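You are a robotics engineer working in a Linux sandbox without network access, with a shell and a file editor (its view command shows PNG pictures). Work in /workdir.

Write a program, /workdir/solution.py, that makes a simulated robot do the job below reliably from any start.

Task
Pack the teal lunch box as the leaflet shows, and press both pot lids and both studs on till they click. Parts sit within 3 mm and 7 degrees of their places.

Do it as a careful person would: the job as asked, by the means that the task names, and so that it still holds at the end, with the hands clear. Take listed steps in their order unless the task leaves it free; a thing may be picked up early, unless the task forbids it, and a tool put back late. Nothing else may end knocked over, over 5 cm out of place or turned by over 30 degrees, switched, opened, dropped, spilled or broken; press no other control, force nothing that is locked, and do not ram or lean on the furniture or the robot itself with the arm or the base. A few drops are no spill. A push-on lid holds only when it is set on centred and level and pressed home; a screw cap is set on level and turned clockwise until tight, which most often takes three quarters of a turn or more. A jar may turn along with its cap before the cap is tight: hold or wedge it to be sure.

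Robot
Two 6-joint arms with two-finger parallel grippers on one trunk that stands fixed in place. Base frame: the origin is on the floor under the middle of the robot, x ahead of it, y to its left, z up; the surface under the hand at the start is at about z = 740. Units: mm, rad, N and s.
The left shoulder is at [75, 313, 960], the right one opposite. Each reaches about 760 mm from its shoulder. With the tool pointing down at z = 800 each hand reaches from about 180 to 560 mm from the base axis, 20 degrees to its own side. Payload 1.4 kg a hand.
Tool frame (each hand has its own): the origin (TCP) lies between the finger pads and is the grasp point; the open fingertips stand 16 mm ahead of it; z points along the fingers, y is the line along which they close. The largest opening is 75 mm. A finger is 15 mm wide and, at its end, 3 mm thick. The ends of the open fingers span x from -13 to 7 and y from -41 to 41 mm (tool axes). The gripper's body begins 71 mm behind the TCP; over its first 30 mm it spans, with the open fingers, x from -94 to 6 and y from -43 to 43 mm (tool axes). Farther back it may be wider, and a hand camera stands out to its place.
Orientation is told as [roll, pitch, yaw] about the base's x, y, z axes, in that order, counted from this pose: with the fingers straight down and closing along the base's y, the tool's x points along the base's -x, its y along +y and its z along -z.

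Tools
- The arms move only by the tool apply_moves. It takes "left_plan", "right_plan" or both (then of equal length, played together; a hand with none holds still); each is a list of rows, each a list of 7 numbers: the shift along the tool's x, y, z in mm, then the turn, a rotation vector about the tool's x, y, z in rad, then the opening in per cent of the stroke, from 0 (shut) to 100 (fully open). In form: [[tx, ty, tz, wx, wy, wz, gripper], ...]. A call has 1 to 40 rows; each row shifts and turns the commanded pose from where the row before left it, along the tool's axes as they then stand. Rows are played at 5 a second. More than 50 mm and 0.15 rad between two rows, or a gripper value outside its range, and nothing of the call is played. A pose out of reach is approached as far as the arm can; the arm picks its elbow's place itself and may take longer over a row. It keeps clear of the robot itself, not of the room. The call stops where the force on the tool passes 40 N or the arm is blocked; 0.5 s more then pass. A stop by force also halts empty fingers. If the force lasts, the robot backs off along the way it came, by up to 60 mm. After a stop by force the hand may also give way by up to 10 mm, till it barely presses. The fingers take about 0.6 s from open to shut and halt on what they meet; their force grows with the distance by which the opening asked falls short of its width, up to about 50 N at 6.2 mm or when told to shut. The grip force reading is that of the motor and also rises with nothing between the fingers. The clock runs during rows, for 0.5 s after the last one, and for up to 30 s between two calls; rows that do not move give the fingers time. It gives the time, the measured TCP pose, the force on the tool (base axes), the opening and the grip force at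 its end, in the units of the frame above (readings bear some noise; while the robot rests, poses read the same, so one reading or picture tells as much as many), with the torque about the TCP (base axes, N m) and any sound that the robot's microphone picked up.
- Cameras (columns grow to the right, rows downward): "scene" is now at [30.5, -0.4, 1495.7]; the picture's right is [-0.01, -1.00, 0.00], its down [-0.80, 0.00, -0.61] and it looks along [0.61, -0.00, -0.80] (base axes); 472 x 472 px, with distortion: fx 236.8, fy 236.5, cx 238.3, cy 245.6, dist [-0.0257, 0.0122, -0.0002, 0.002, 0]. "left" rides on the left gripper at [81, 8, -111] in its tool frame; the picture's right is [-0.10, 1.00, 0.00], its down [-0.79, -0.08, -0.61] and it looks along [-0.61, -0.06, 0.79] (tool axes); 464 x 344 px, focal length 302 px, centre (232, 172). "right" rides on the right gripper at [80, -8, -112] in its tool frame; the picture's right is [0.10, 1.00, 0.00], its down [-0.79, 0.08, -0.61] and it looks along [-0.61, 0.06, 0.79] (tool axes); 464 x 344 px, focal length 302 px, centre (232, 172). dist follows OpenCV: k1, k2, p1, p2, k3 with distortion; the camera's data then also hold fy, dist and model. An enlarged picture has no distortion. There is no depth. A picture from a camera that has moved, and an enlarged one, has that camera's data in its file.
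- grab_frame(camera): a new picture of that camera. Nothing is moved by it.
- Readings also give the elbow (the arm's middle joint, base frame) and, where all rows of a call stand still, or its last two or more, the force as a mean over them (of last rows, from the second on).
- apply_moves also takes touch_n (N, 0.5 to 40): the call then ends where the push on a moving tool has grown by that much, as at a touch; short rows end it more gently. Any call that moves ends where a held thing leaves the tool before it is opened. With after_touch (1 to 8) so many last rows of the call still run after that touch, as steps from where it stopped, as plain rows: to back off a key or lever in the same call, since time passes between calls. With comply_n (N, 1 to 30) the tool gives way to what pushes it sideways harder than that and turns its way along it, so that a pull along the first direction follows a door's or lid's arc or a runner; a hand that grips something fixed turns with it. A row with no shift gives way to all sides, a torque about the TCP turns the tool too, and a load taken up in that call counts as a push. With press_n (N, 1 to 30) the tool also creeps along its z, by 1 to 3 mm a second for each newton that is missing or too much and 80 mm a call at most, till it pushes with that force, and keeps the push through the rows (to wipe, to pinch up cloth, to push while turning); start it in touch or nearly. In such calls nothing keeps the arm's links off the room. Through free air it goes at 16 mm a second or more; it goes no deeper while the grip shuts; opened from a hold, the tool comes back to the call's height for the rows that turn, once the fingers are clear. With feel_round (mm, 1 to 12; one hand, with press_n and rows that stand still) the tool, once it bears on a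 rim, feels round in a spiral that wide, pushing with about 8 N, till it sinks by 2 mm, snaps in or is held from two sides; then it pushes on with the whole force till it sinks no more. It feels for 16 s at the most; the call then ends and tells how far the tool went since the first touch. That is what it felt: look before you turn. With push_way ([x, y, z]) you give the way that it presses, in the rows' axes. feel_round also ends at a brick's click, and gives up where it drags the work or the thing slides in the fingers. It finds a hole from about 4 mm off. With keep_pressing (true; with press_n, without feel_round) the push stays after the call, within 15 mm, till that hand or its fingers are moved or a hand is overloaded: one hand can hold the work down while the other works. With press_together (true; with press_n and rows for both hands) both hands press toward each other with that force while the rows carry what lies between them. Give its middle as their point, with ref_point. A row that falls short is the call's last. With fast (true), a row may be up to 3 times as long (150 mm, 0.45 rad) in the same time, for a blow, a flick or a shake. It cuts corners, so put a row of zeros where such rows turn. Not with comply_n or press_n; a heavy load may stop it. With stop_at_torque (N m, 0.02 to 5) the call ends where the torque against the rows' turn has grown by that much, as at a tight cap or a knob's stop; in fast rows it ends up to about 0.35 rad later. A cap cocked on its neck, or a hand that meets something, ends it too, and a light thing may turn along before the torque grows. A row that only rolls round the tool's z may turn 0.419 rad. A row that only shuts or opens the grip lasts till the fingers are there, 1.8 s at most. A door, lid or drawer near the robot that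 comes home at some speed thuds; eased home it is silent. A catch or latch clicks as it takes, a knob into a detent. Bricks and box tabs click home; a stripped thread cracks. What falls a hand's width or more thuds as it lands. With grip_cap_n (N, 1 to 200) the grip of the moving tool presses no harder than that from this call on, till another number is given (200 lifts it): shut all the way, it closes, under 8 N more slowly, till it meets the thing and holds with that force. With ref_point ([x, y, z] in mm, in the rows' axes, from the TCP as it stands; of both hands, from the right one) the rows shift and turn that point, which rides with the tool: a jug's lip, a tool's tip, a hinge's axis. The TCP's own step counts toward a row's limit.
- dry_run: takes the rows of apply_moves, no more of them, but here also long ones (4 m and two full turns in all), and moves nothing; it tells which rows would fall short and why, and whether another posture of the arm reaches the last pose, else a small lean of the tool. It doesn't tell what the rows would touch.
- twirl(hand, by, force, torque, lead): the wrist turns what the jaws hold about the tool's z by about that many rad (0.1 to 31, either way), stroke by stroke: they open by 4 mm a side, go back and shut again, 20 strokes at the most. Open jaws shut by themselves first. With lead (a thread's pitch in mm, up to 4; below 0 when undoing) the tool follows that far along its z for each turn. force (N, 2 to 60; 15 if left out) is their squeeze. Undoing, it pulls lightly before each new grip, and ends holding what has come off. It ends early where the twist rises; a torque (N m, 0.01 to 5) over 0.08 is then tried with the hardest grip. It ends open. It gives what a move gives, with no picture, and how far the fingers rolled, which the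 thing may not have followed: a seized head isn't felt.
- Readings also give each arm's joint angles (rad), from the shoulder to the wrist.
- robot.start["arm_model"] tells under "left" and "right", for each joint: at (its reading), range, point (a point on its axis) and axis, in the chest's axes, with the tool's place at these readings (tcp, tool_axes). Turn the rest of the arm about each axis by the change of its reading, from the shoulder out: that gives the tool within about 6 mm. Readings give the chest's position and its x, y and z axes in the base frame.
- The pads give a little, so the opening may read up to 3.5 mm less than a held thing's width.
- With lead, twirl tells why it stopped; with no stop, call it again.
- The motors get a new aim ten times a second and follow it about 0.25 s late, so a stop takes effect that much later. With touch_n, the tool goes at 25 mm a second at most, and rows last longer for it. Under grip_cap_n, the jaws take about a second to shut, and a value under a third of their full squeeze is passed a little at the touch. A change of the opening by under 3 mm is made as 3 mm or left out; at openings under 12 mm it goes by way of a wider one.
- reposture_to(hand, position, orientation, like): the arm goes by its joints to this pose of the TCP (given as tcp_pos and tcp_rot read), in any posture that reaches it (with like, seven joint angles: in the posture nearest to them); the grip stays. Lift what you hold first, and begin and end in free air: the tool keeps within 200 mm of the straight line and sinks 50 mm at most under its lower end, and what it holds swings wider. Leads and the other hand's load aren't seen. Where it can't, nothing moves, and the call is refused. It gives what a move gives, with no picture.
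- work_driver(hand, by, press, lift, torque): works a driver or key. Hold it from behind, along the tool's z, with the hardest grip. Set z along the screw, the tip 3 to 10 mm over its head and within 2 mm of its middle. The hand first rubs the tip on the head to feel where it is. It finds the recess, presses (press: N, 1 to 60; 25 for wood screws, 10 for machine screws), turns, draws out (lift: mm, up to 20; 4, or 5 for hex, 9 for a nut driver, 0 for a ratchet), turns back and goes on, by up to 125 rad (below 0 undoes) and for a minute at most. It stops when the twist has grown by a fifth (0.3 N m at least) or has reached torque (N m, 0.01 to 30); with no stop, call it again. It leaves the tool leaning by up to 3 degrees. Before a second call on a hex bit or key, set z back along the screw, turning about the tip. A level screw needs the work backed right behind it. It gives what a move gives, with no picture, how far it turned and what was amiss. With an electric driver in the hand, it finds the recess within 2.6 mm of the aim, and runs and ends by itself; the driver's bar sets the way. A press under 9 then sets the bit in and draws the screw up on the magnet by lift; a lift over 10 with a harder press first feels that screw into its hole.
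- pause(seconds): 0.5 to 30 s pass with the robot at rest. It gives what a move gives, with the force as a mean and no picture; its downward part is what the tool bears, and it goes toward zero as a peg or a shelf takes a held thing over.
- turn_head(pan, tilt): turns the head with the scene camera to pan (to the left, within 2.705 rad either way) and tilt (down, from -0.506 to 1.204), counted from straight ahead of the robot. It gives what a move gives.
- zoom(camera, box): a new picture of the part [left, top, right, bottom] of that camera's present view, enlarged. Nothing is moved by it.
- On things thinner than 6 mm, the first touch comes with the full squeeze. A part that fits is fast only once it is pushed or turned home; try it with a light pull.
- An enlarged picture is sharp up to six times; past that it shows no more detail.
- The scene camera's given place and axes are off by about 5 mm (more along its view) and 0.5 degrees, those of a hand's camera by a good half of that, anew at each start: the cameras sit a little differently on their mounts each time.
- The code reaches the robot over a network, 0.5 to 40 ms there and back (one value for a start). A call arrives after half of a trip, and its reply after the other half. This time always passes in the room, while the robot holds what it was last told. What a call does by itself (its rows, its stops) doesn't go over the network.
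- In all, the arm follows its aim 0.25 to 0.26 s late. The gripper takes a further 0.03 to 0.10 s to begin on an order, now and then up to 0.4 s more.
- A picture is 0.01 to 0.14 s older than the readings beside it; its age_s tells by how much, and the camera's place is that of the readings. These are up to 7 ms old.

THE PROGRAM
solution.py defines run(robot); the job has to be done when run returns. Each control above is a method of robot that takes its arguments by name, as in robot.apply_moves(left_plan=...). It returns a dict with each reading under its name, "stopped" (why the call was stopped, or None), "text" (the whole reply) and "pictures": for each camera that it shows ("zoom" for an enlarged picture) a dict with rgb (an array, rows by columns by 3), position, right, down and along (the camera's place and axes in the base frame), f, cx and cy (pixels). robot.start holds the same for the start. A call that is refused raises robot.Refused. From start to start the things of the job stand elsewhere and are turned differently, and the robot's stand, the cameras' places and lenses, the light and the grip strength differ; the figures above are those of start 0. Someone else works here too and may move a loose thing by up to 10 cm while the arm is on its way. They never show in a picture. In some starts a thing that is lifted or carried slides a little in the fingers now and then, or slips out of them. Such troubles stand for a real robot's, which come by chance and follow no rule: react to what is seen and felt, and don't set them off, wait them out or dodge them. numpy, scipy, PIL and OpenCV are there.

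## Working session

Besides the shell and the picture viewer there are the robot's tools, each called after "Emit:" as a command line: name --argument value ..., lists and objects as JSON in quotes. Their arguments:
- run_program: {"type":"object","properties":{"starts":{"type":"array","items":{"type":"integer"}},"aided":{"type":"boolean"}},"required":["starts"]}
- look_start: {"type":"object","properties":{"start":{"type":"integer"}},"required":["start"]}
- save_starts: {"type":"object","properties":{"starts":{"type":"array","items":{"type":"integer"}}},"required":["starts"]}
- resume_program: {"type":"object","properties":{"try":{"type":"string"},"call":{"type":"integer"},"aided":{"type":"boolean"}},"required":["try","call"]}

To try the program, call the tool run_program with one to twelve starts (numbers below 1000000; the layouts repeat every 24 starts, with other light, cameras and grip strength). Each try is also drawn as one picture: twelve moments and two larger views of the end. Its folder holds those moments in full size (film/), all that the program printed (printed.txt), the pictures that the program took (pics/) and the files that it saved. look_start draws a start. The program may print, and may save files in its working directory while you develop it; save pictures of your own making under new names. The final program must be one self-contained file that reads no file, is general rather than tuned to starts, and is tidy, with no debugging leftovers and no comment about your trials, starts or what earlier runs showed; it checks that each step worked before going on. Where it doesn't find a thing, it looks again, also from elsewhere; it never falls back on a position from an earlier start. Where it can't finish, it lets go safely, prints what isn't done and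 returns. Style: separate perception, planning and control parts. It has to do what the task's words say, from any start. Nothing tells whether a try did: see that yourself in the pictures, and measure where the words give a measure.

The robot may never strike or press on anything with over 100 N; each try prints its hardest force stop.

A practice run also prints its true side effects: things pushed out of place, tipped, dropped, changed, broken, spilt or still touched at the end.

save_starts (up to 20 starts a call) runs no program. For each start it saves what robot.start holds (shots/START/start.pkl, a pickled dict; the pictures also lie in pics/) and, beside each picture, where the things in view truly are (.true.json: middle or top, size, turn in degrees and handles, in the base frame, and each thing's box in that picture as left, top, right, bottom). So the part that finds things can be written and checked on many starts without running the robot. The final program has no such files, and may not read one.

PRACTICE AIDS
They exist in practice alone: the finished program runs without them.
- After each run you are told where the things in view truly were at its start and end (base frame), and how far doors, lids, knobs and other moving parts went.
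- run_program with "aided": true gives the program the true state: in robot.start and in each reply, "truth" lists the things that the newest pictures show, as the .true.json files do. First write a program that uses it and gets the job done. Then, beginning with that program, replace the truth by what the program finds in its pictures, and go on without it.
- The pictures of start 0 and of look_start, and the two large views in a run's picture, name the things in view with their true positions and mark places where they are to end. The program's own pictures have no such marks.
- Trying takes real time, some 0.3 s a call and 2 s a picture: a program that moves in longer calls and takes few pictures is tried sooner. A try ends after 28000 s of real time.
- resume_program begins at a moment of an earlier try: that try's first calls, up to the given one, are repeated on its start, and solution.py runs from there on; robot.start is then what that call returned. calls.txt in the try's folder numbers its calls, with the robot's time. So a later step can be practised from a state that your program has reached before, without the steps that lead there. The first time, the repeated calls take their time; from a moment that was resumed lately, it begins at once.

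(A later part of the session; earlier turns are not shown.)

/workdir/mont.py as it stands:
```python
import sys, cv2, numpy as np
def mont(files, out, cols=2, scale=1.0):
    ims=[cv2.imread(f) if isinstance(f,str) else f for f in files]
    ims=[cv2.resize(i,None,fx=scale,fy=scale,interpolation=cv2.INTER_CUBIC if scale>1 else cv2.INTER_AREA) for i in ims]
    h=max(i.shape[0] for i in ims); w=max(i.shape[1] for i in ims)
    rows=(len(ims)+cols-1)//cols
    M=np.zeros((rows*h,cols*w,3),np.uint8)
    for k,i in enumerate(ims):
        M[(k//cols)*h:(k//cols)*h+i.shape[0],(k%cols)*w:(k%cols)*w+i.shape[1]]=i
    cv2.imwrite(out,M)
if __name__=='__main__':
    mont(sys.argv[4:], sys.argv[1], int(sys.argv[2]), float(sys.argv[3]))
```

View /workdir/tmp/b.png

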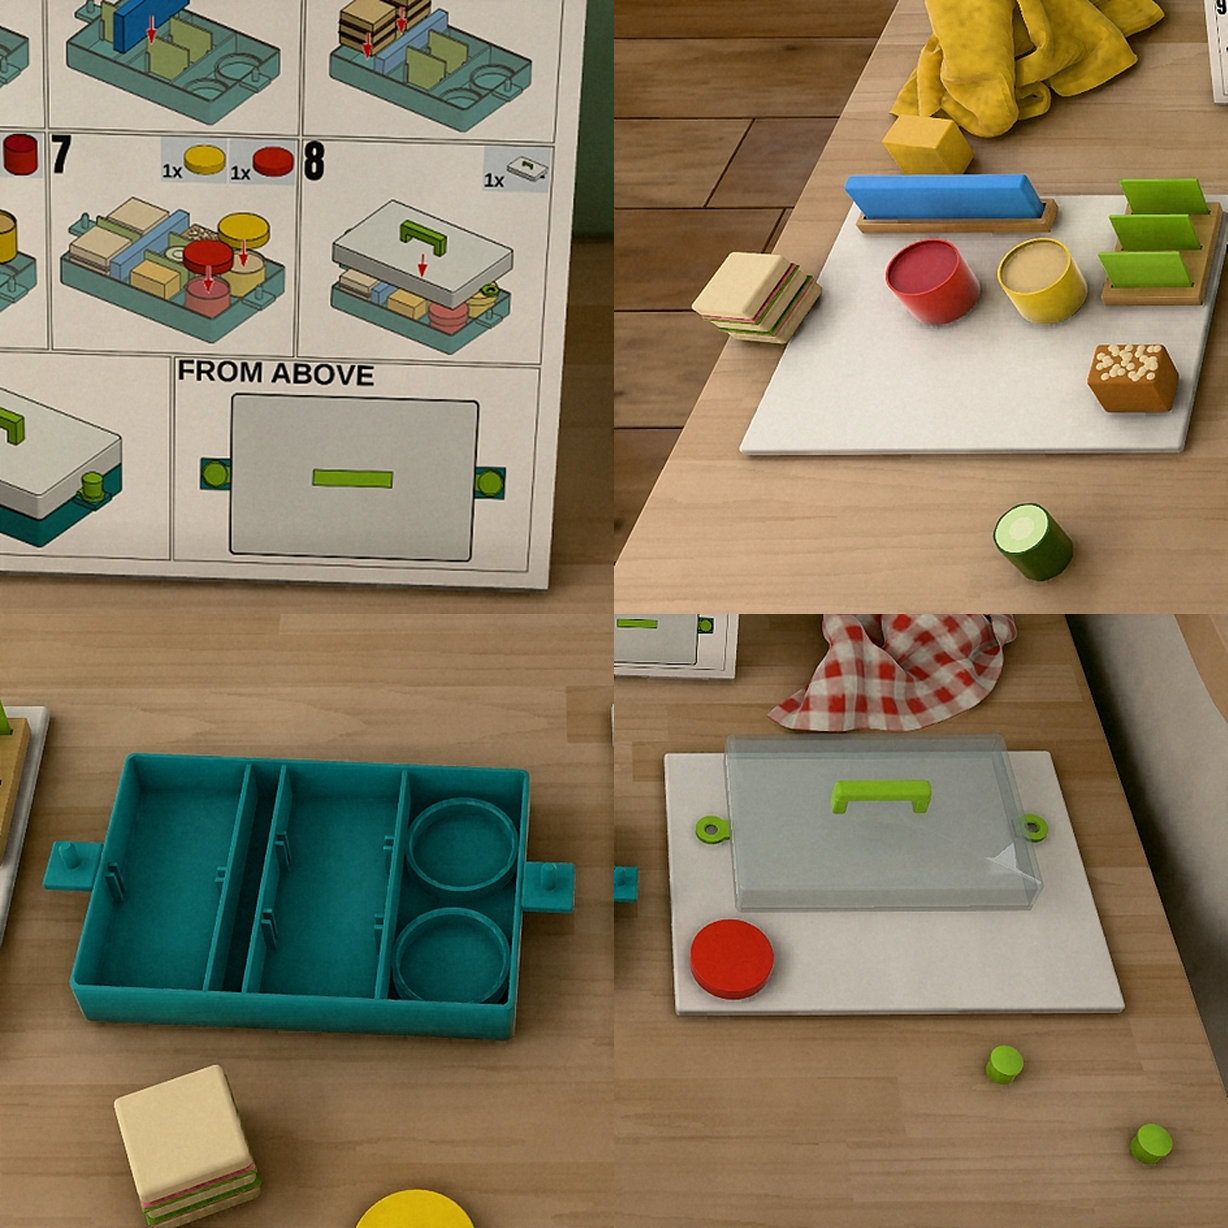

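View /workdir/tmp/c.png

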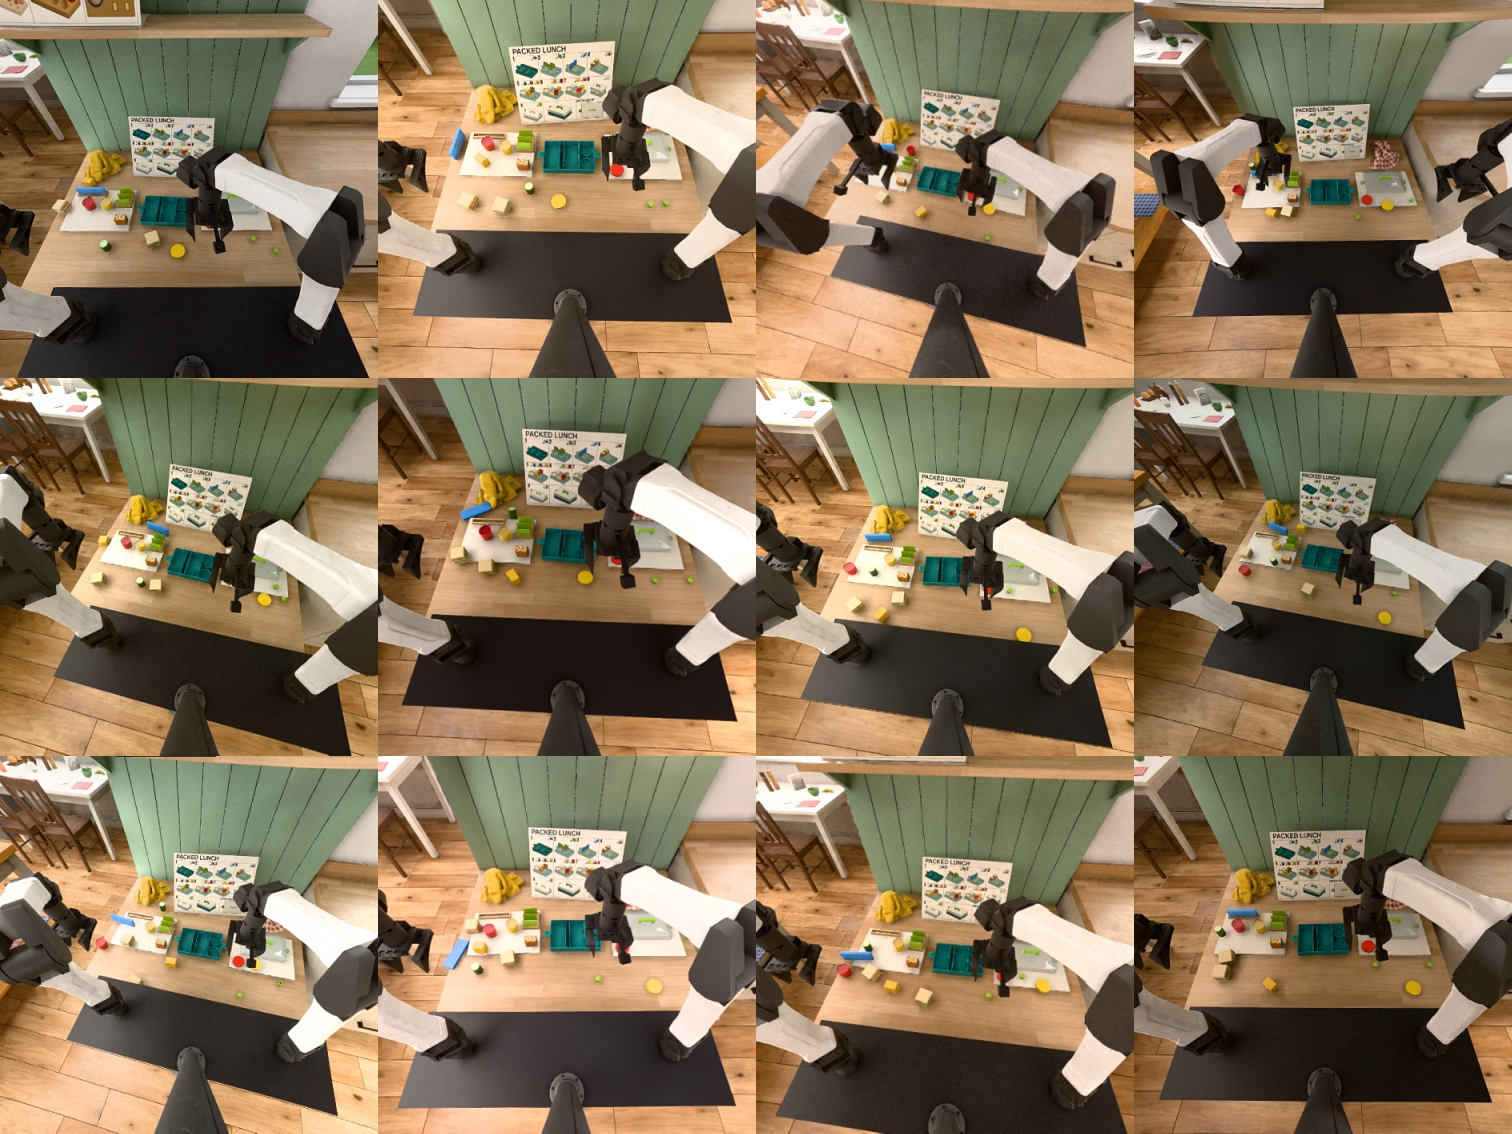

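```bash
cd /workdir; cat > truth.py <<'EOF'
import json,sys,glob,pickle
def things(s):
    T=[]
    for c in ('scene','left','right'):
        for t in json.load(open(f'shots/{s}/pics/000_{c}.true.json'))['things']:
            if not any(u['name']==t['name'] and u['centre']==t['centre'] for u in T): T.append(t)
    return T
if __name__=='__main__':
  for s in sys.argv[1:]:
    st=pickle.load(open(f'shots/{s}/start.pkl','rb'))
    sc=st['pictures']['scene']
    print('==',s, 'L',st['left_tcp_pos'],'R',st['right_tcp_pos'],'cam',sc['position'],sc['f'],st['head pan, tilt'], st['chest position'])
    print('  ', '; '.join(f"{t['name'].replace('lunch box ','').replace('ham ','').replace(' block','').replace(' chunk','').replace('press ','')} {[int(x) for x in t['centre']]} y{t['yaw']:.0f}"+(f" T{t['tilt']}" if t['tilt'] else '') for t in things(s)))
EOF
python3 truth.py 0 1 2 3 4 5 6 7 8 9 10 11
```

```text
== 0 L [231.1, 497.0, 988.4] R [270.5, -43.9, 986.0] cam [ 3.0500e+01 -4.0000e-01  1.4957e+03] 236.8 [-0.005, 0.92] [0.1, 0.1, 959.9]
   teal lunch box [513, 111, 765] y-93; ice pack [618, 487, 775] y-90; divider [546, 315, 775] y-90 T3; divider [581, 315, 775] y-90 T3; divider [616, 315, 775] y-90 T3; sandwich [531, 603, 769] y77 T12; sandwich [368, 158, 763] y-69; cheese [685, 529, 762] y81; flapjack [458, 307, 771] y-90; cucumber [341, 349, 762] y36; red pot [542, 475, 771] y-90; yellow pot [542, 393, 771] y-90; clear lid [566, -203, 778] y-90; red pot lid [452, -88, 756] y-90; yellow pot lid [323, 53, 746] y-1; stud [373, -265, 750] y-69
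== 1 L [255.2, 470.0, 961.0] R [301.7, -143.1, 961.8] cam [1.3800e+01 6.0000e-01 1.4788e+03] 253.0 [0.01, 1.166] [-0.1, 0.1, 959.8]
   teal lunch box [515, 12, 765] y-90; ice pack [573, 510, 765] y177; divider [552, 207, 775] y-91 T3; divider [587, 206, 775] y-91 T3; divider [622, 206, 775] y-91 T3; sandwich [281, 267, 763] y76; sandwich [301, 401, 763] y162; cheese [484, 377, 772] y55; flapjack [463, 200, 771] y-91; cucumber [359, 166, 762] y-130; red pot [568, 366, 771] y-128; yellow pot [549, 285, 771] y-91; clear lid [566, -303, 778] y-90; red pot lid [452, -188, 756] y-90; yellow pot lid [311, 50, 746] y41; stud [308, -371, 750] y-134
== 2 L [239.3, 314.7, 1028.6] R [272.4, -15.6, 962.0] cam [  17.6   14.8 1483.5] 196.7 [0.229, 1.093] [0.1, -0.0, 960.1]
   teal lunch box [465, 162, 765] y-90; ice pack [634, 553, 765] y97; divider [494, 365, 775] y-90 T3; divider [530, 365, 775] y-90; divider [564, 365, 775] y-90 T3; sandwich [523, 569, 773] y77; sandwich [299, 425, 763] y162; cheese [264, 204, 762] y145; flapjack [408, 357, 771] y-90; cucumber [530, 661, 762] y106; red pot [638, 381, 761] y-116; yellow pot [492, 443, 771] y-90; clear lid [520, -155, 778] y-93; red pot lid [413, -34, 756] y-93; yellow pot lid [362, -122, 754] y-78 T16; stud [666, 17, 750] y71
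== 3 L [373.6, 187.6, 961.9] R [266.0, -452.2, 1017.6] cam [ 2.0600e+01 -1.3000e+00  1.4848e+03] 190.7 [-0.019, 1.073] [0.1, -0.1, 959.9]
   teal lunch box [455, -44, 765] y-91; ice pack [568, 337, 775] y-90; divider [496, 165, 775] y-90 T3; divider [531, 165, 775] y-90 T3; divider [566, 165, 775] y-90 T3; sandwich [635, 247, 763] y-102; sandwich [336, 176, 768] y75 T13; cheese [328, 258, 762] y-109; flapjack [408, 157, 771] y-90; cucumber [631, 421, 762] y-75; red pot [464, 459, 765] y125 T11; yellow pot [492, 243, 771] y-90; clear lid [519, -355, 778] y-89; red pot lid [403, -242, 756] y-89; yellow pot lid [369, -346, 756] y-69; stud [307, -183, 750] y-132
== 4 L [229.2, 494.8, 1022.3] R [268.2, -56.0, 984.9] cam [  20.6   14.4 1486.2] 217.9 [0.213, 1.051] [-0.1, -0.1, 960.0]
   teal lunch box [491, 107, 765] y-93; ice pack [686, 348, 765] y76; divider [546, 315, 775] y-90 T3; divider [581, 315, 775] y-90 T3; divider [616, 315, 775] y-90 T3; sandwich [311, 523, 763] y22; sandwich [335, 243, 763] y105; cheese [542, 615, 756] y-169 T90; flapjack [458, 307, 771] y-90; cucumber [340, 321, 762] y131; red pot [542, 475, 771] y-90; yellow pot [542, 393, 771] y-90; clear lid [566, -203, 778] y-90; red pot lid [452, -88, 756] y-90; yellow pot lid [384, -251, 746] y-4; stud [454, -300, 760] y-113
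== 5 L [250.7, 477.3, 961.4] R [260.0, -87.3, 1015.8] cam [  17.5    2.  1481.9] 252.1 [0.031, 1.117] [0.0, 0.0, 960.0]
   teal lunch box [504, 16, 765] y-93; ice pack [686, 464, 749] y120 T86; divider [546, 215, 775] y-90 T3; divider [581, 215, 775] y-90 T3; divider [616, 215, 775] y-90 T3; sandwich [428, 459, 773] y-73; sandwich [383, 338, 768] y99 T11; cheese [343, 226, 762] y-141; flapjack [458, 207, 771] y-90; cucumber [665, 282, 766] y-115 T19; red pot [542, 375, 771] y-90; yellow pot [542, 293, 771] y-90; clear lid [566, -303, 778] y-90; red pot lid [452, -188, 756] y-90; yellow pot lid [362, -55, 746] y87; stud [358, -330, 750] y-25
== 6 L [228.0, 495.1, 1001.5] R [267.5, -58.3, 961.7] cam [  22.9    7.8 1487.4] 225.8 [0.113, 1.033] [0.0, 0.0, 960.0]
   teal lunch box [470, 63, 765] y-86; ice pack [635, 453, 765] y-84; divider [496, 265, 775] y-90 T3; divider [531, 265, 775] y-90 T3; divider [566, 265, 775] y-90 T3; sandwich [251, 435, 763] y55; sandwich [301, 253, 763] y98; cheese [224, 308, 762] y-31; flapjack [408, 257, 771] y-90; cucumber [422, 409, 772] y-47; red pot [422, 521, 771] y167; yellow pot [492, 343, 771] y-90; clear lid [516, -253, 778] y-90; red pot lid [402, -138, 756] y-90; yellow pot lid [212, -276, 746] y-82; stud [397, -226, 760] y145
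== 7 L [220.0, 506.1, 961.8] R [270.2, -46.5, 961.8] cam [  19.6   12.6 1485. ] 196.0 [0.19, 1.07] [0.0, -0.2, 960.1]
   teal lunch box [515, 112, 765] y-90; ice pack [684, 435, 765] y74; divider [546, 315, 775] y-90 T3; divider [581, 315, 775] y-90 T3; divider [616, 315, 775] y-90 T3; sandwich [458, 545, 773] y-90; sandwich [310, 148, 763] y-104; cheese [710, 291, 762] y-82; flapjack [458, 307, 771] y-90; cucumber [438, 373, 772] y71; red pot [355, 510, 761] y-107; yellow pot [542, 393, 771] y-90; clear lid [566, -203, 778] y-90; red pot lid [452, -88, 756] y-90; yellow pot lid [245, -234, 746] y-173; stud [653, -15, 750] y130
== 8 L [232.7, 494.3, 960.7] R [319.4, -100.3, 961.8] cam [  19.    14.2 1484.7] 207.0 [0.215, 1.073] [0.1, 0.1, 960.0]
   teal lunch box [462, 63, 765] y-88; ice pack [505, 509, 775] y-98; divider [496, 265, 775] y-90 T3; divider [531, 265, 775] y-90 T3; divider [566, 265, 775] y-90 T3; sandwich [186, 314, 763] y-107; sandwich [391, 433, 773] y174; cheese [323, 180, 762] y92; flapjack [408, 257, 771] y-90; cucumber [660, 329, 762] y-10; red pot [346, 561, 761] y-76; yellow pot [492, 343, 771] y-90; clear lid [516, -253, 778] y-90; red pot lid [402, -138, 756] y-90; yellow pot lid [402, -218, 756] y-90; stud [332, -335, 750] y-158 T180
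== 9 L [261.0, 458.7, 960.1] R [312.7, -117.4, 962.0] cam [ 2.1200e+01 -3.0000e-01  1.4853e+03] 249.3 [-0.005, 1.065] [0.0, -0.1, 960.1]
   teal lunch box [515, -38, 765] y-90; ice pack [430, 468, 747] y165 T90; divider [564, 162, 775] y-87 T3; divider [599, 164, 775] y-87 T3; divider [634, 165, 775] y-87 T3; sandwich [398, 237, 768] y102 T12; sandwich [552, 415, 773] y98; cheese [445, 361, 772] y88; flapjack [476, 150, 771] y-87; cucumber [354, 358, 762] y-22; red pot [529, 335, 771] y-75; yellow pot [556, 240, 771] y-87; clear lid [566, -353, 778] y-90; red pot lid [452, -238, 756] y-90; yellow pot lid [281, -341, 746] y123; stud [312, -124, 750] y-134
== 10 L [243.0, 486.3, 962.4] R [318.6, -95.0, 962.2] cam [  27.8    8.5 1492.9] 245.5 [0.113, 0.958] [-0.3, -0.1, 960.0]
   teal lunch box [515, 12, 765] y-90; ice pack [470, 464, 775] y96; divider [556, 215, 775] y-91 T3; divider [591, 214, 775] y-91 T3; divider [626, 213, 775] y-91 T3; sandwich [398, 372, 768] y-28 T14; sandwich [316, 131, 763] y165; cheese [346, 270, 762] y-99; flapjack [468, 209, 771] y-91; cucumber [528, 436, 772] y-102; red pot [395, 496, 761] y122; yellow pot [554, 293, 771] y-91; clear lid [566, -303, 778] y-90; red pot lid [452, -188, 756] y-90; yellow pot lid [425, -347, 756] y-35; stud [358, -124, 750] y-70
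== 11 L [241.9, 483.1, 999.6] R [312.7, -120.0, 985.8] cam [2.1500e+01 2.0000e-01 1.4856e+03] 244.0 [0.003, 1.061] [-0.0, -0.0, 960.0]
   teal lunch box [489, 10, 765] y-88; ice pack [618, 387, 775] y-90; divider [546, 215, 775] y-90 T3; divider [581, 215, 775] y-90 T3; divider [616, 215, 775] y-90 T3; sandwich [322, 414, 763] y91; sandwich [389, 406, 769] y103 T13; cheese [271, 210, 762] y-129; flapjack [458, 207, 771] y-90; cucumber [519, 470, 772] y-99; red pot [549, 392, 771] y-69; yellow pot [542, 293, 771] y-90; clear lid [566, -303, 778] y-90; red pot lid [452, -188, 756] y-90; yellow pot lid [267, -347, 746] y65; stud [364, -435, 750] y2
```

```bash
cd /workdir; mkdir -p dev; cat > dev/kin.py <<'EOF'
import numpy as np, pickle
from scipy.spatial.transform import Rotation as Rot
DOWN=np.diag([-1.,1.,-1.])
def pose(R,p):
    T=np.eye(4);T[:3,:3]=R;T[:3,3]=p;return T
def read_pose(r,h):
    return pose(Rot.from_euler('xyz',r[h+'_tcp_rot']).as_matrix()@DOWN, r[h+'_tcp_pos'])
def poe(m,q):
    T=np.eye(4)
    for a,p,d in zip(m['axis'],m['point'],np.array(q)-np.array(m['at'])):
        a=np.array(a,float)
        if not a.any(): continue
        R=Rot.from_rotvec(a/np.linalg.norm(a)*d).as_matrix()
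        T=T@pose(R,np.array(p)-R@np.array(p))
    return T@pose(np.array(m['tool_axes']).T,m['tcp'])
if __name__=='__main__':
    np.set_printoptions(precision=2,suppress=True,linewidth=200)
    for s in range(0,12,3):
        st=pickle.load(open(f'shots/{s}/start.pkl','rb'))
        for h in('left','right'):
            m=st['arm_model'][h]
            P=np.array(m['point']);A=np.array(m['axis']);q=np.array(m['at'])
            R=np.array(m['tool_axes']).T
            az=-q[0] if h=='left' else q[0]
            er=np.array([np.cos(az),np.sin(az),0]);et=np.array([-np.sin(az),np.cos(az),0]);ez=np.array([0,0,1.])
            def loc(v,ang): 
                r,z=v@er,v@ez
                return np.array([r*np.sin(ang)+z*np.cos(ang), -r*np.cos(ang)+z*np.sin(ang), v@et])
            print(s,h,loc(P[1]-P[0],0),loc(P[3]-P[1],q[1]),loc(P[4]-P[3],q[1]+q[3]),loc(P[5]-P[4],q[1]+q[3]+q[4]),R.T@(m['tcp']-P[6]),R.T@(m['tcp']-P[5]),R.T@A[6], (np.array(m['tcp'])+st['chest position']-st[h+'_tcp_pos']))
            c=st['pictures'][h];T=read_pose(st,h)
            print('     cam',T[:3,:3].T@(c['position']-T[:3,3]), (T[:3,:3].T@np.array([c['right'],c['down'],c['along']]).T).T.ravel().round(3).tolist(),c['f'],c['cx'],c['cy'],c['rgb'].shape,[k for k in c])
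EOF
python3 dev/kin.py
cat > solution.py <<'EOF'
import numpy as np, time
def run(robot):
    def show(tag,r):
        print(tag, r['time'], r['left_tcp_pos'], r['left_tcp_rot'], r['left_ft_force'], r['left_joint angles'], r['stopped'])
    t0=time.time()
    show('start',robot.start)
    show('go',robot.apply_moves(left_plan=[[-20,-20,10,0,0,0,100]]*10))
    for i in range(3): show('zero',robot.apply_moves(left_plan=[[0,0,0,0,0,0,100]]))
    for ax in range(3):
      for sg in (1,-1):
        for i in range(5):
            row=[0,0,0,0,0,0,100];row[ax]=sg*1.0
            show('step %d %d'%(ax,sg),robot.apply_moves(left_plan=[row]))
    for ax in (3,5):
      for sg in (1,-1):
        for i in range(4):
            row=[0,0,0,0,0,0,100];row[ax]=sg*0.01
            show('step %d %d'%(ax,sg),robot.apply_moves(left_plan=[row]))
    print(robot.dry_run(left_plan=[[-300,0,0,0,0,0,100]])['text'])
    print(time.time()-t0)
EOF
```

```text
0 left [ 40.9  -19.96  -0.05] [264.03  -0.08   0.01] [244.98  59.94  -0.  ] [73.95 39.46  0.04] [ 44.04  -0.03 131.03] [ 73.38 -26.41 166.29] [-0. -0. -1.] [ 0.   0.2 -0.2]
     cam [  81.27    8.11 -109.82] [-0.096, 0.995, -0.001, -0.786, -0.077, -0.613, -0.61, -0.058, 0.79] 301.5 232.0 172.0 (344, 464, 3) ['position', 'right', 'down', 'along', 'f', 'cx', 'cy', 'age_s', 'rgb']
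0 right [ 40.9  -20.01  -0.01] [264.01   0.03   0.01] [244.98  59.95   0.02] [73.99 39.52 -0.01] [ 43.94   0.   130.92] [ 71.84 -27.95 166.23] [-0. -0.  1.] [ 0.1  0.2 -0.1]
     cam [  80.38   -7.49 -111.17] [0.098, 0.995, 0.0, -0.785, 0.077, -0.614, -0.611, 0.06, 0.789] 301.5 232.0 172.0 (344, 464, 3) ['position', 'right', 'down', 'along', 'f', 'cx', 'cy', 'age_s', 'rgb']
3 left [ 40.9  -20.02  -0.01] [263.97  -0.03  -0.06] [245.03  59.99   0.02] [73.94 39.44  0.09] [ 43.98   0.03 130.97] [ 81.75  11.59 166.34] [ 0. -0. -1.] [0.  0.2 0. ]
     cam [  79.6     7.78 -110.24] [-0.099, 0.995, 0.002, -0.787, -0.077, -0.612, -0.608, -0.062, 0.791] 301.5 232.0 172.0 (344, 464, 3) ['position', 'right', 'down', 'along', 'f', 'cx', 'cy', 'age_s', 'rgb']
3 right [ 40.9  -19.96   0.01] [263.99   0.01   0.01] [245.08  60.03  -0.05] [73.99 39.48 -0.03] [ 44.    -0.   130.97] [ 77.92  20.24 166.28] [-0.  0.  1.] [ 0.2  0.1 -0.2]
     cam [  80.26   -8.08 -111.03] [0.098, 0.995, 0.001, -0.786, 0.078, -0.613, -0.61, 0.059, 0.79] 301.5 232.0 172.0 (344, 464, 3) ['position', 'right', 'down', 'along', 'f', 'cx', 'cy', 'age_s', 'rgb']
6 left [ 40.9  -20.03   0.  ] [263.96   0.06  -0.06] [244.97  60.07  -0.01] [74.07 39.54  0.07] [ 44.01  -0.02 131.01] [ 73.37 -26.48 166.24] [ 0. -0. -1.] [ 0.  -0.2  0. ]
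     cam [  79.39    7.89 -110.37] [-0.097, 0.995, -0.0, -0.787, -0.077, -0.612, -0.61, -0.059, 0.79] 301.5 232.0 172.0 (344, 464, 3) ['position', 'right', 'down', 'along', 'f', 'cx', 'cy', 'age_s', 'rgb']
6 right [ 40.9  -20.01   0.01] [263.98  -0.04   0.04] [244.97  59.99  -0.02] [73.98 39.48 -0.06] [ 44.02   0.01 131.  ] [ 72.61 -27.31 166.32] [-0. -0.  1.] [0.  0.1 0. ]
     cam [  79.78   -7.39 -111.51] [0.097, 0.995, -0.001, -0.787, 0.076, -0.613, -0.61, 0.06, 0.79] 301.5 232.0 172.0 (344, 464, 3) ['position', 'right', 'down', 'along', 'f', 'cx', 'cy', 'age_s', 'rgb']
9 left [ 40.9  -19.97  -0.01] [264.02  -0.04  -0.  ] [244.95  60.02  -0.  ] [74.01 39.5   0.03] [ 43.99   0.01 131.09] [ 77.27 -21.22 166.39] [-0.  0. -1.] [-0.2  0.2  0.1]
     cam [  79.87    7.45 -110.76] [-0.097, 0.995, -0.002, -0.787, -0.078, -0.612, -0.609, -0.058, 0.791] 301.5 232.0 172.0 (344, 464, 3) ['position', 'right', 'down', 'along', 'f', 'cx', 'cy', 'age_s', 'rgb']
9 right [ 40.9  -19.98   0.08] [264.05  -0.01  -0.01] [245.04  59.93  -0.08] [73.96 39.51  0.02] [ 44.01   0.01 131.  ] [ 77.77 -20.47 166.34] [-0. -0.  1.] [0. 0. 0.]
     cam [  80.11   -7.78 -111.33] [0.097, 0.995, -0.0, -0.787, 0.077, -0.612, -0.609, 0.06, 0.791] 301.5 232.0 172.0 (344, 464, 3) ['position', 'right', 'down', 'along', 'f', 'cx', 'cy', 'age_s', 'rgb']
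```

Emit:
run_program --starts '[0]'

```text
start 0: the program ran to its end; ended at 38 s after 51 calls; force stops 0; side effects: none; picture: runs/004_start0/film.png
truly, at the start (base frame, mm): teal lunch box middle [513.0, 111.0, 765.0], turned -93.0 degrees; ice pack middle [618.0, 487.0, 775.0], turned -90.0 degrees; divider middle [546.0, 315.0, 775.0], turned -90.0 degrees; divider middle [581.0, 315.0, 775.0], turned -90.0 degrees; divider middle [616.0, 315.0, 775.0], turned -90.0 degrees; ham sandwich middle [531.0, 603.0, 769.0], turned 77.0 degrees; ham sandwich middle [368.0, 158.0, 763.0], turned -69.0 degrees; cheese block middle [685.0, 529.0, 762.0], turned 81.0 degrees; flapjack middle [458.0, 307.0, 771.0], turned -90.0 degrees; cucumber chunk middle [341.0, 349.0, 762.0], turned 36.0 degrees; red pot middle [542.0, 475.0, 771.0], turned -90.0 degrees; yellow pot middle [542.0, 393.0, 771.0], turned -90.0 degrees; clear lunch box lid middle [566.0, -203.0, 778.0], turned -90.0 degrees; red pot lid middle [452.0, -88.0, 756.0], turned -90.0 degrees; yellow pot lid middle [323.0, 53.0, 746.0], turned -1.0 degrees; press stud middle [373.0, -265.0, 750.0], turned -69.0 degrees
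truly, at the end (base frame, mm): teal lunch box middle [513.0, 111.0, 765.0], turned -93.0 degrees; ice pack middle [618.0, 487.0, 775.0], turned -90.0 degrees; divider middle [546.0, 315.0, 775.0], turned -90.0 degrees; divider middle [581.0, 315.0, 775.0], turned -90.0 degrees; divider middle [616.0, 315.0, 775.0], turned -90.0 degrees; ham sandwich middle [531.0, 603.0, 769.0], turned 77.0 degrees; ham sandwich middle [368.0, 158.0, 763.0], turned -69.0 degrees; cheese block middle [685.0, 529.0, 762.0], turned 81.0 degrees; flapjack middle [458.0, 307.0, 771.0], turned -90.0 degrees; cucumber chunk middle [341.0, 349.0, 762.0], turned 36.0 degrees; red pot middle [542.0, 475.0, 771.0], turned -90.0 degrees; yellow pot middle [542.0, 393.0, 771.0], turned -90.0 degrees; clear lunch box lid middle [566.0, -203.0, 778.0], turned -90.0 degrees; red pot lid middle [452.0, -88.0, 756.0], turned -90.0 degrees; yellow pot lid middle [323.0, 53.0, 746.0], turned -1.0 degrees; press stud middle [373.0, -265.0, 750.0], turned -69.0 degrees
.6 [432.7, 298.5, 884.5] [0.004, -0.002, 0.001] [1.7, 0.9, 0.6] [0.005, 0.602, 0.0, 1.419, 1.119, 1.574, 0.007] None
step 2 -1 26.3 [432.0, 298.7, 884.9] [0.003, 0.002, 0.002] [0.4, -0.3, -1.7] [0.005, 0.602, 0.0, 1.417, 1.122, 1.574, 0.007] None
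step 3 1 27.0 [432.3, 299.2, 884.8] [0.003, 0.002, 0.004] [-0.6, 0.0, -1.5] [0.003, 0.604, 0.0, 1.417, 1.122, 1.574, 0.007] None
step 3 1 27.7 [432.5, 298.8, 885.0] [-0.005, 0.0, 0.007] [-2.1, 0.4, -1.1] [0.0, 0.604, 0.0, 1.415, 1.122, 1.566, 0.007] None
step 3 1 28.4 [432.6, 299.4, 884.8] [-0.014, 0.0, 0.012] [-0.7, 0.1, 0.1] [-0.005, 0.604, 0.0, 1.415, 1.122, 1.557, 0.007] None
step 3 1 29.1 [432.6, 300.0, 885.2] [-0.026, 0.0, 0.007] [-1.7, -0.6, -1.6] [-0.012, 0.604, 0.0, 1.414, 1.124, 1.545, -0.003] None
step 3 -1 29.9 [432.2, 299.4, 885.1] [-0.021, 0.002, 0.005] [-3.6, 0.5, -1.2] [-0.007, 0.602, 0.0, 1.417, 1.124, 1.55, -0.002] None
step 3 -1 30.6 [432.3, 299.4, 885.2] [-0.016, 0.0, 0.002] [-1.3, -0.1, -1.7] [-0.005, 0.602, 0.0, 1.415, 1.124, 1.555, -0.003] None
step 3 -1 31.4 [432.5, 299.6, 885.5] [-0.004, 0.0, 0.0] [3.9, 0.5, -0.9] [0.0, 0.602, 0.0, 1.415, 1.122, 1.567, 0.0] None
step 3 -1 32.1 [431.9, 299.2, 885.1] [0.005, 0.002, 0.002] [-1.8, 0.2, -1.0] [0.003, 0.602, 0.0, 1.417, 1.124, 1.576, 0.005] None
step 5 1 32.8 [432.0, 299.7, 885.1] [0.005, 0.002, 0.002] [0.6, 1.0, 0.8] [0.003, 0.602, 0.0, 1.417, 1.124, 1.576, 0.003] None
step 5 1 33.6 [432.1, 299.3, 885.5] [0.005, 0.002, -0.007] [-1.7, 0.2, -1.8] [0.005, 0.602, 0.0, 1.415, 1.124, 1.576, -0.003] None
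step 5 1 34.3 [432.2, 299.3, 885.3] [0.005, 0.002, -0.021] [0.0, 0.6, 0.3] [0.007, 0.602, 0.0, 1.415, 1.124, 1.576, -0.016] None
step 5 1 35.0 [432.2, 299.2, 885.5] [0.005, 0.002, -0.021] [-1.7, 1.3, -0.8] [0.007, 0.602, 0.0, 1.415, 1.124, 1.576, -0.014] None
step 5 -1 35.7 [432.2, 299.2, 885.5] [0.005, 0.002, -0.021] [-1.3, -0.3, -0.7] [0.007, 0.602, 0.0, 1.415, 1.124, 1.576, -0.014] None
step 5 -1 36.4 [432.3, 300.1, 885.7] [0.005, 0.0, -0.015] [-2.3, 0.2, -1.6] [0.003, 0.602, 0.0, 1.414, 1.124, 1.576, -0.012] None
step 5 -1 37.1 [432.5, 300.1, 885.8] [0.005, 0.0, -0.013] [-1.3, -0.5, -0.4] [0.003, 0.602, 0.0, 1.414, 1.124, 1.576, -0.009] None
step 5 -1 37.9 [431.7, 300.1, 885.1] [0.005, 0.002, 0.0] [3.0, 0.1, -0.4] [0.002, 0.602, 0.0, 1.419, 1.124, 1.576, 0.002] None
left hand would fall short: row 1 (row 1: joint 4 at its end (1 is at the shoulder); short by 211.0 mm and 0.0 rad; no clear posture reaches the last pose from here)
51.76369094848633
```

```bash
cd /workdir; head -36 runs/004_start0/printed.txt | cut -c1-120
```

```text
start 0.0 [231.1, 497.0, 988.4] [0.01, 0.0, 0.005] [-0.1, 0.4, 0.3] [-0.738, 0.068, 0.0, 1.721, 1.346, 1.578, -0.733] No
go 2.5 [429.9, 298.7, 886.6] [0.004, 0.005, 0.0] [-3.8, -0.8, -0.9] [0.003, 0.597, 0.0, 1.421, 1.129, 1.574, 0.003] None
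zero 3.3 [430.0, 298.7, 886.6] [0.004, 0.005, 0.0] [-3.5, -0.4, 0.3] [0.003, 0.597, 0.0, 1.421, 1.129, 1.574, 0.003] Non
zero 4.0 [430.0, 298.7, 886.6] [0.004, 0.005, 0.0] [-3.6, 0.1, 0.3] [0.003, 0.597, 0.0, 1.421, 1.129, 1.574, 0.003] None
zero 4.7 [430.0, 298.7, 886.6] [0.004, 0.005, 0.0] [-2.7, -0.3, 0.7] [0.003, 0.597, 0.0, 1.421, 1.129, 1.574, 0.003] Non
step 0 1 5.4 [430.1, 298.7, 886.6] [0.004, 0.005, 0.0] [-3.3, 0.2, -0.2] [0.003, 0.597, 0.0, 1.421, 1.129, 1.574, 0.003]
step 0 1 6.1 [430.4, 297.9, 886.7] [0.004, 0.003, 0.0] [-0.3, 0.3, -0.6] [0.007, 0.595, 0.0, 1.421, 1.127, 1.574, 0.007]
step 0 1 6.8 [428.7, 298.0, 886.0] [0.004, 0.005, 0.0] [5.6, 0.3, 0.6] [0.007, 0.592, 0.0, 1.429, 1.126, 1.574, 0.007] N
step 0 1 7.6 [427.7, 298.1, 885.3] [0.003, 0.007, 0.0] [4.8, 0.3, 0.2] [0.005, 0.59, 0.0, 1.438, 1.121, 1.574, 0.007] No
step 0 1 8.3 [427.7, 298.1, 885.3] [0.003, 0.007, 0.0] [3.4, -0.5, -0.5] [0.005, 0.59, 0.0, 1.436, 1.122, 1.574, 0.007] 
step 0 -1 9.0 [427.7, 298.1, 885.3] [0.003, 0.007, 0.0] [2.7, -0.2, -0.5] [0.005, 0.59, 0.0, 1.436, 1.122, 1.574, 0.007]
step 0 -1 9.7 [428.6, 298.3, 885.8] [0.004, 0.004, 0.0] [-0.8, 0.4, -1.1] [0.005, 0.592, 0.0, 1.433, 1.122, 1.574, 0.007
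step 0 -1 10.4 [430.9, 298.3, 887.4] [0.004, -0.002, 0.0] [-1.0, -0.5, 0.4] [0.005, 0.592, 0.0, 1.424, 1.122, 1.574, 0.0
step 0 -1 11.2 [430.9, 298.3, 887.4] [0.004, -0.002, 0.0] [-1.7, 0.3, 1.2] [0.005, 0.592, 0.0, 1.424, 1.122, 1.574, 0.00
step 0 -1 11.9 [432.2, 298.3, 886.6] [0.004, -0.002, 0.0] [-3.8, 0.0, 0.8] [0.005, 0.597, 0.0, 1.419, 1.124, 1.574, 0.00
step 1 1 12.6 [432.8, 299.5, 886.8] [0.003, -0.003, 0.004] [-0.5, -0.1, 1.1] [0.002, 0.599, 0.0, 1.415, 1.124, 1.574, 0.
step 1 1 13.3 [432.5, 300.2, 887.3] [0.003, -0.003, 0.005] [-0.8, 1.0, 0.8] [0.0, 0.599, 0.0, 1.415, 1.126, 1.574, 0.005
step 1 1 14.0 [433.4, 300.9, 887.5] [0.003, -0.005, 0.007] [0.7, -0.7, 0.3] [-0.002, 0.599, 0.0, 1.41, 1.127, 1.574, 0.0
step 1 1 14.8 [433.1, 301.7, 886.8] [0.003, -0.002, 0.009] [-3.8, 0.4, -0.4] [-0.003, 0.602, 0.0, 1.408, 1.127, 1.574, 0
step 1 1 15.5 [432.7, 302.3, 886.1] [0.003, 0.0, 0.011] [1.1, -0.2, 1.4] [-0.005, 0.602, 0.0, 1.412, 1.127, 1.574, 0.005
step 1 -1 16.2 [433.6, 302.0, 886.5] [0.003, -0.002, 0.009] [-4.8, -0.5, -0.9] [-0.003, 0.606, 0.0, 1.407, 1.127, 1.574,
step 1 -1 16.9 [433.0, 301.4, 885.9] [0.003, 0.0, 0.009] [1.4, 0.6, 0.0] [-0.002, 0.604, 0.0, 1.412, 1.127, 1.574, 0.005
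step 1 -1 17.6 [432.5, 300.5, 885.9] [0.003, 0.002, 0.005] [0.2, 0.5, 0.0] [0.0, 0.604, 0.0, 1.412, 1.127, 1.574, 0.005]
step 1 -1 18.4 [431.2, 299.7, 884.9] [0.003, 0.005, 0.004] [4.1, 0.7, 0.7] [0.002, 0.602, 0.0, 1.417, 1.126, 1.574, 0.00
step 1 -1 19.1 [431.4, 299.3, 885.1] [0.003, 0.005, 0.002] [-0.6, -0.1, -1.5] [0.003, 0.604, 0.0, 1.417, 1.126, 1.574, 0
step 2 1 19.8 [431.4, 299.2, 885.1] [0.003, 0.005, 0.002] [-0.1, 0.1, -0.3] [0.003, 0.604, 0.0, 1.417, 1.126, 1.574, 0.0
step 2 1 20.5 [431.4, 298.6, 884.9] [0.003, 0.005, 0.002] [0.1, 0.7, 0.3] [0.005, 0.604, 0.0, 1.417, 1.126, 1.574, 0.007
step 2 1 21.2 [431.1, 298.8, 883.6] [0.003, 0.004, 0.002] [3.4, 0.5, 1.5] [0.003, 0.602, 0.0, 1.422, 1.121, 1.574, 0.005
step 2 1 21.9 [431.3, 298.9, 883.2] [0.003, 0.004, 0.002] [1.2, 1.0, 1.1] [0.003, 0.604, 0.0, 1.424, 1.119, 1.574, 0.007
step 2 1 22.7 [431.7, 298.3, 882.4] [0.003, 0.002, 0.002] [0.7, 0.9, 2.1] [0.005, 0.604, 0.0, 1.426, 1.114, 1.574, 0.007
step 2 -1 23.4 [432.1, 298.5, 883.0] [0.003, 0.0, 0.002] [-3.8, -0.1, 0.6] [0.005, 0.604, 0.0, 1.422, 1.115, 1.574, 0.00
step 2 -1 24.1 [432.1, 298.6, 883.1] [0.003, 0.0, 0.002] [-2.1, -0.1, 0.4] [0.005, 0.604, 0.0, 1.422, 1.115, 1.574, 0.00
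step 2 -1 24.8 [432.5, 297.9, 883.7] [0.003, 0.0, 0.002] [-1.9, 0.6, -1.5] [0.005, 0.604, 0.0, 1.421, 1.117, 1.574, 0.00
step 2 -1 25.6 [432.7, 298.5, 884.5] [0.004, -0.002, 0.001] [1.7, 0.9, 0.6] [0.005, 0.602, 0.0, 1.419, 1.119, 1.574, 0.0
step 2 -1 26.3 [432.0, 298.7, 884.9] [0.003, 0.002, 0.002] [0.4, -0.3, -1.7] [0.005, 0.602, 0.0, 1.417, 1.122, 1.574, 0.
step 3 1 27.0 [432.3, 299.2, 884.8] [0.003, 0.002, 0.004] [-0.6, 0.0, -1.5] [0.003, 0.604, 0.0, 1.417, 1.122, 1.574, 0.0
```

```bash
cd /workdir
cat > dev/base0.py <<'EOF'
import numpy as np, pickle, time
from scipy.spatial.transform import Rotation as Rot
DOWN=np.diag([-1.,1.,-1.])
def pose(R,p):
    T=np.eye(4);T[:3,:3]=R;T[:3,3]=p;return T
def inv(T):
    return pose(T[:3,:3].T,-T[:3,:3].T@T[:3,3])
def rv(v): return Rot.from_rotvec(v).as_matrix()
def read_pose(r,h):
    return pose(Rot.from_euler('xyz',r[h+'_tcp_rot']).as_matrix()@DOWN, r[h+'_tcp_pos'])
def tool(p,yaw=0,lean=0,side=0):
    d=np.radians
    return pose(rv([0,0,d(yaw)])@rv([0,-d(lean),0])@rv([d(side),0,0])@DOWN,p)
class R0:
    def __init__(s,robot):
        s.robot=robot;s.last=robot.start;s.n=0;s.log=[]
        s.cmd={h:read_pose(robot.start,h) for h in('left','right')};s.grip={'left':100,'right':100}
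        s.keep('start',robot.start,{})
    def keep(s,name,r,kw):
        d={k:v for k,v in r.items() if k!='pictures'}
        d['pictures']={k:{a:b for a,b in v.items() if a!='rgb'} for k,v in r.get('pictures',{}).items()}
        d['call']=name;d['n']=s.n;d['kw']=kw;d['cmd']=dict(s.cmd)
        if 'left_tcp_pos' in r: s.last=r
        d['state']={k:v for k,v in s.last.items() if k not in('pictures','text','truth','arm_model')}
        s.log.append(d)
    def call(s,name,**kw):
        r=getattr(s.robot,name)(**kw);s.n+=1;s.keep(name,r,kw);return r
    def rows(s,h,T,step=45,grip=None,n=None):
        A=s.cmd[h];w=Rot.from_matrix(A[:3,:3].T@T[:3,:3]).as_rotvec();d=T[:3,3]-A[:3,3]
        n=n or max(1,int(np.ceil(max(np.linalg.norm(d)/step,np.linalg.norm(w)/0.14))))
        if grip is not None: s.grip[h]=grip
        out=[];P=A
        for i in range(1,n+1):
            Q=pose(A[:3,:3]@rv(w*i/n),A[:3,3]+d*i/n);D=inv(P)@Q
            out.append([*map(float,D[:3,3]),*map(float,w/n),float(s.grip[h])]);P=Q
        s.cmd[h]=T
        return out
    def move(s,h,T,step=45,grip=None,still=0,**kw):
        rows=s.rows(h,T,step,grip)+[[0,0,0,0,0,0,s.grip[h]]]*still
        r=s.call('apply_moves',**{h+'_plan':rows},**kw)
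        if r['stopped']: print('STOP',r['stopped']);s.cmd[h]=read_pose(r,h)
        return r
    def save(s): pickle.dump(s.log,open('log.pkl','wb'))
EOF
cat dev/base0.py > solution.py; cat >> solution.py <<'EOF'
def run(robot):
    R=R0(robot);t0=time.time()
    B=np.array([t for t in robot.start['truth'] if t['name']=='teal lunch box'][0]['centre'])
    R.move('right',tool([200,-480,1000]))
    sc=robot.start['pictures']['scene']
    def zoom_at(p,half):
        v=np.array(p)-sc['position'];u=sc['cx']+sc['f']*(v@sc['right'])/(v@sc['along']);w=sc['cy']+sc['f']*(v@sc['down'])/(v@sc['along'])
        return R.call('zoom',camera='scene',box=[int(u-half),int(w-half),int(u+half),int(w+half)])
    zoom_at(B,42);print('t',time.time()-t0)
    zoom_at(B+[0,70,0],22);zoom_at(B+[0,-70,0],22);print('t',time.time()-t0)
    az=np.degrees(np.arctan2(B[1]-300,B[0]-60))
    for off,yaw,lean in [((-110,20,180),0,0),((-110,20,120),0,0),((-80,50,90),0,0),((-80,-30,90),0,0),((-60,0,90),-30,10),((-40,70,100),-90,0),((0,90,120),-90,10),((0,30,70),-90,20),((-40,-20,130),60,0),((-20,0,110),80,-20),((0,20,70),90,-25),((-110,20,180),0,0),((-200,150,200),0,0),((-60,200,150),-60,0)]:
        T=tool(B+off,yaw,lean)
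        r=R.move('left',T,still=1)
        D=inv(T)@read_pose(r,'left');print(off,yaw,lean,D[:3,3].round(1),r['left_joint angles'])
        t1=time.time()
        r=R.call('grab_frame',camera='left');print('   pic',time.time()-t1)
        if yaw in(-90,80,0) and off[2] in(100,110,200): zoom_at(T[:3,3]+[0,0,60],45)
    print(r['text'])
    print('t',time.time()-t0)
    R.save()
EOF
```

```text
(no output)
```

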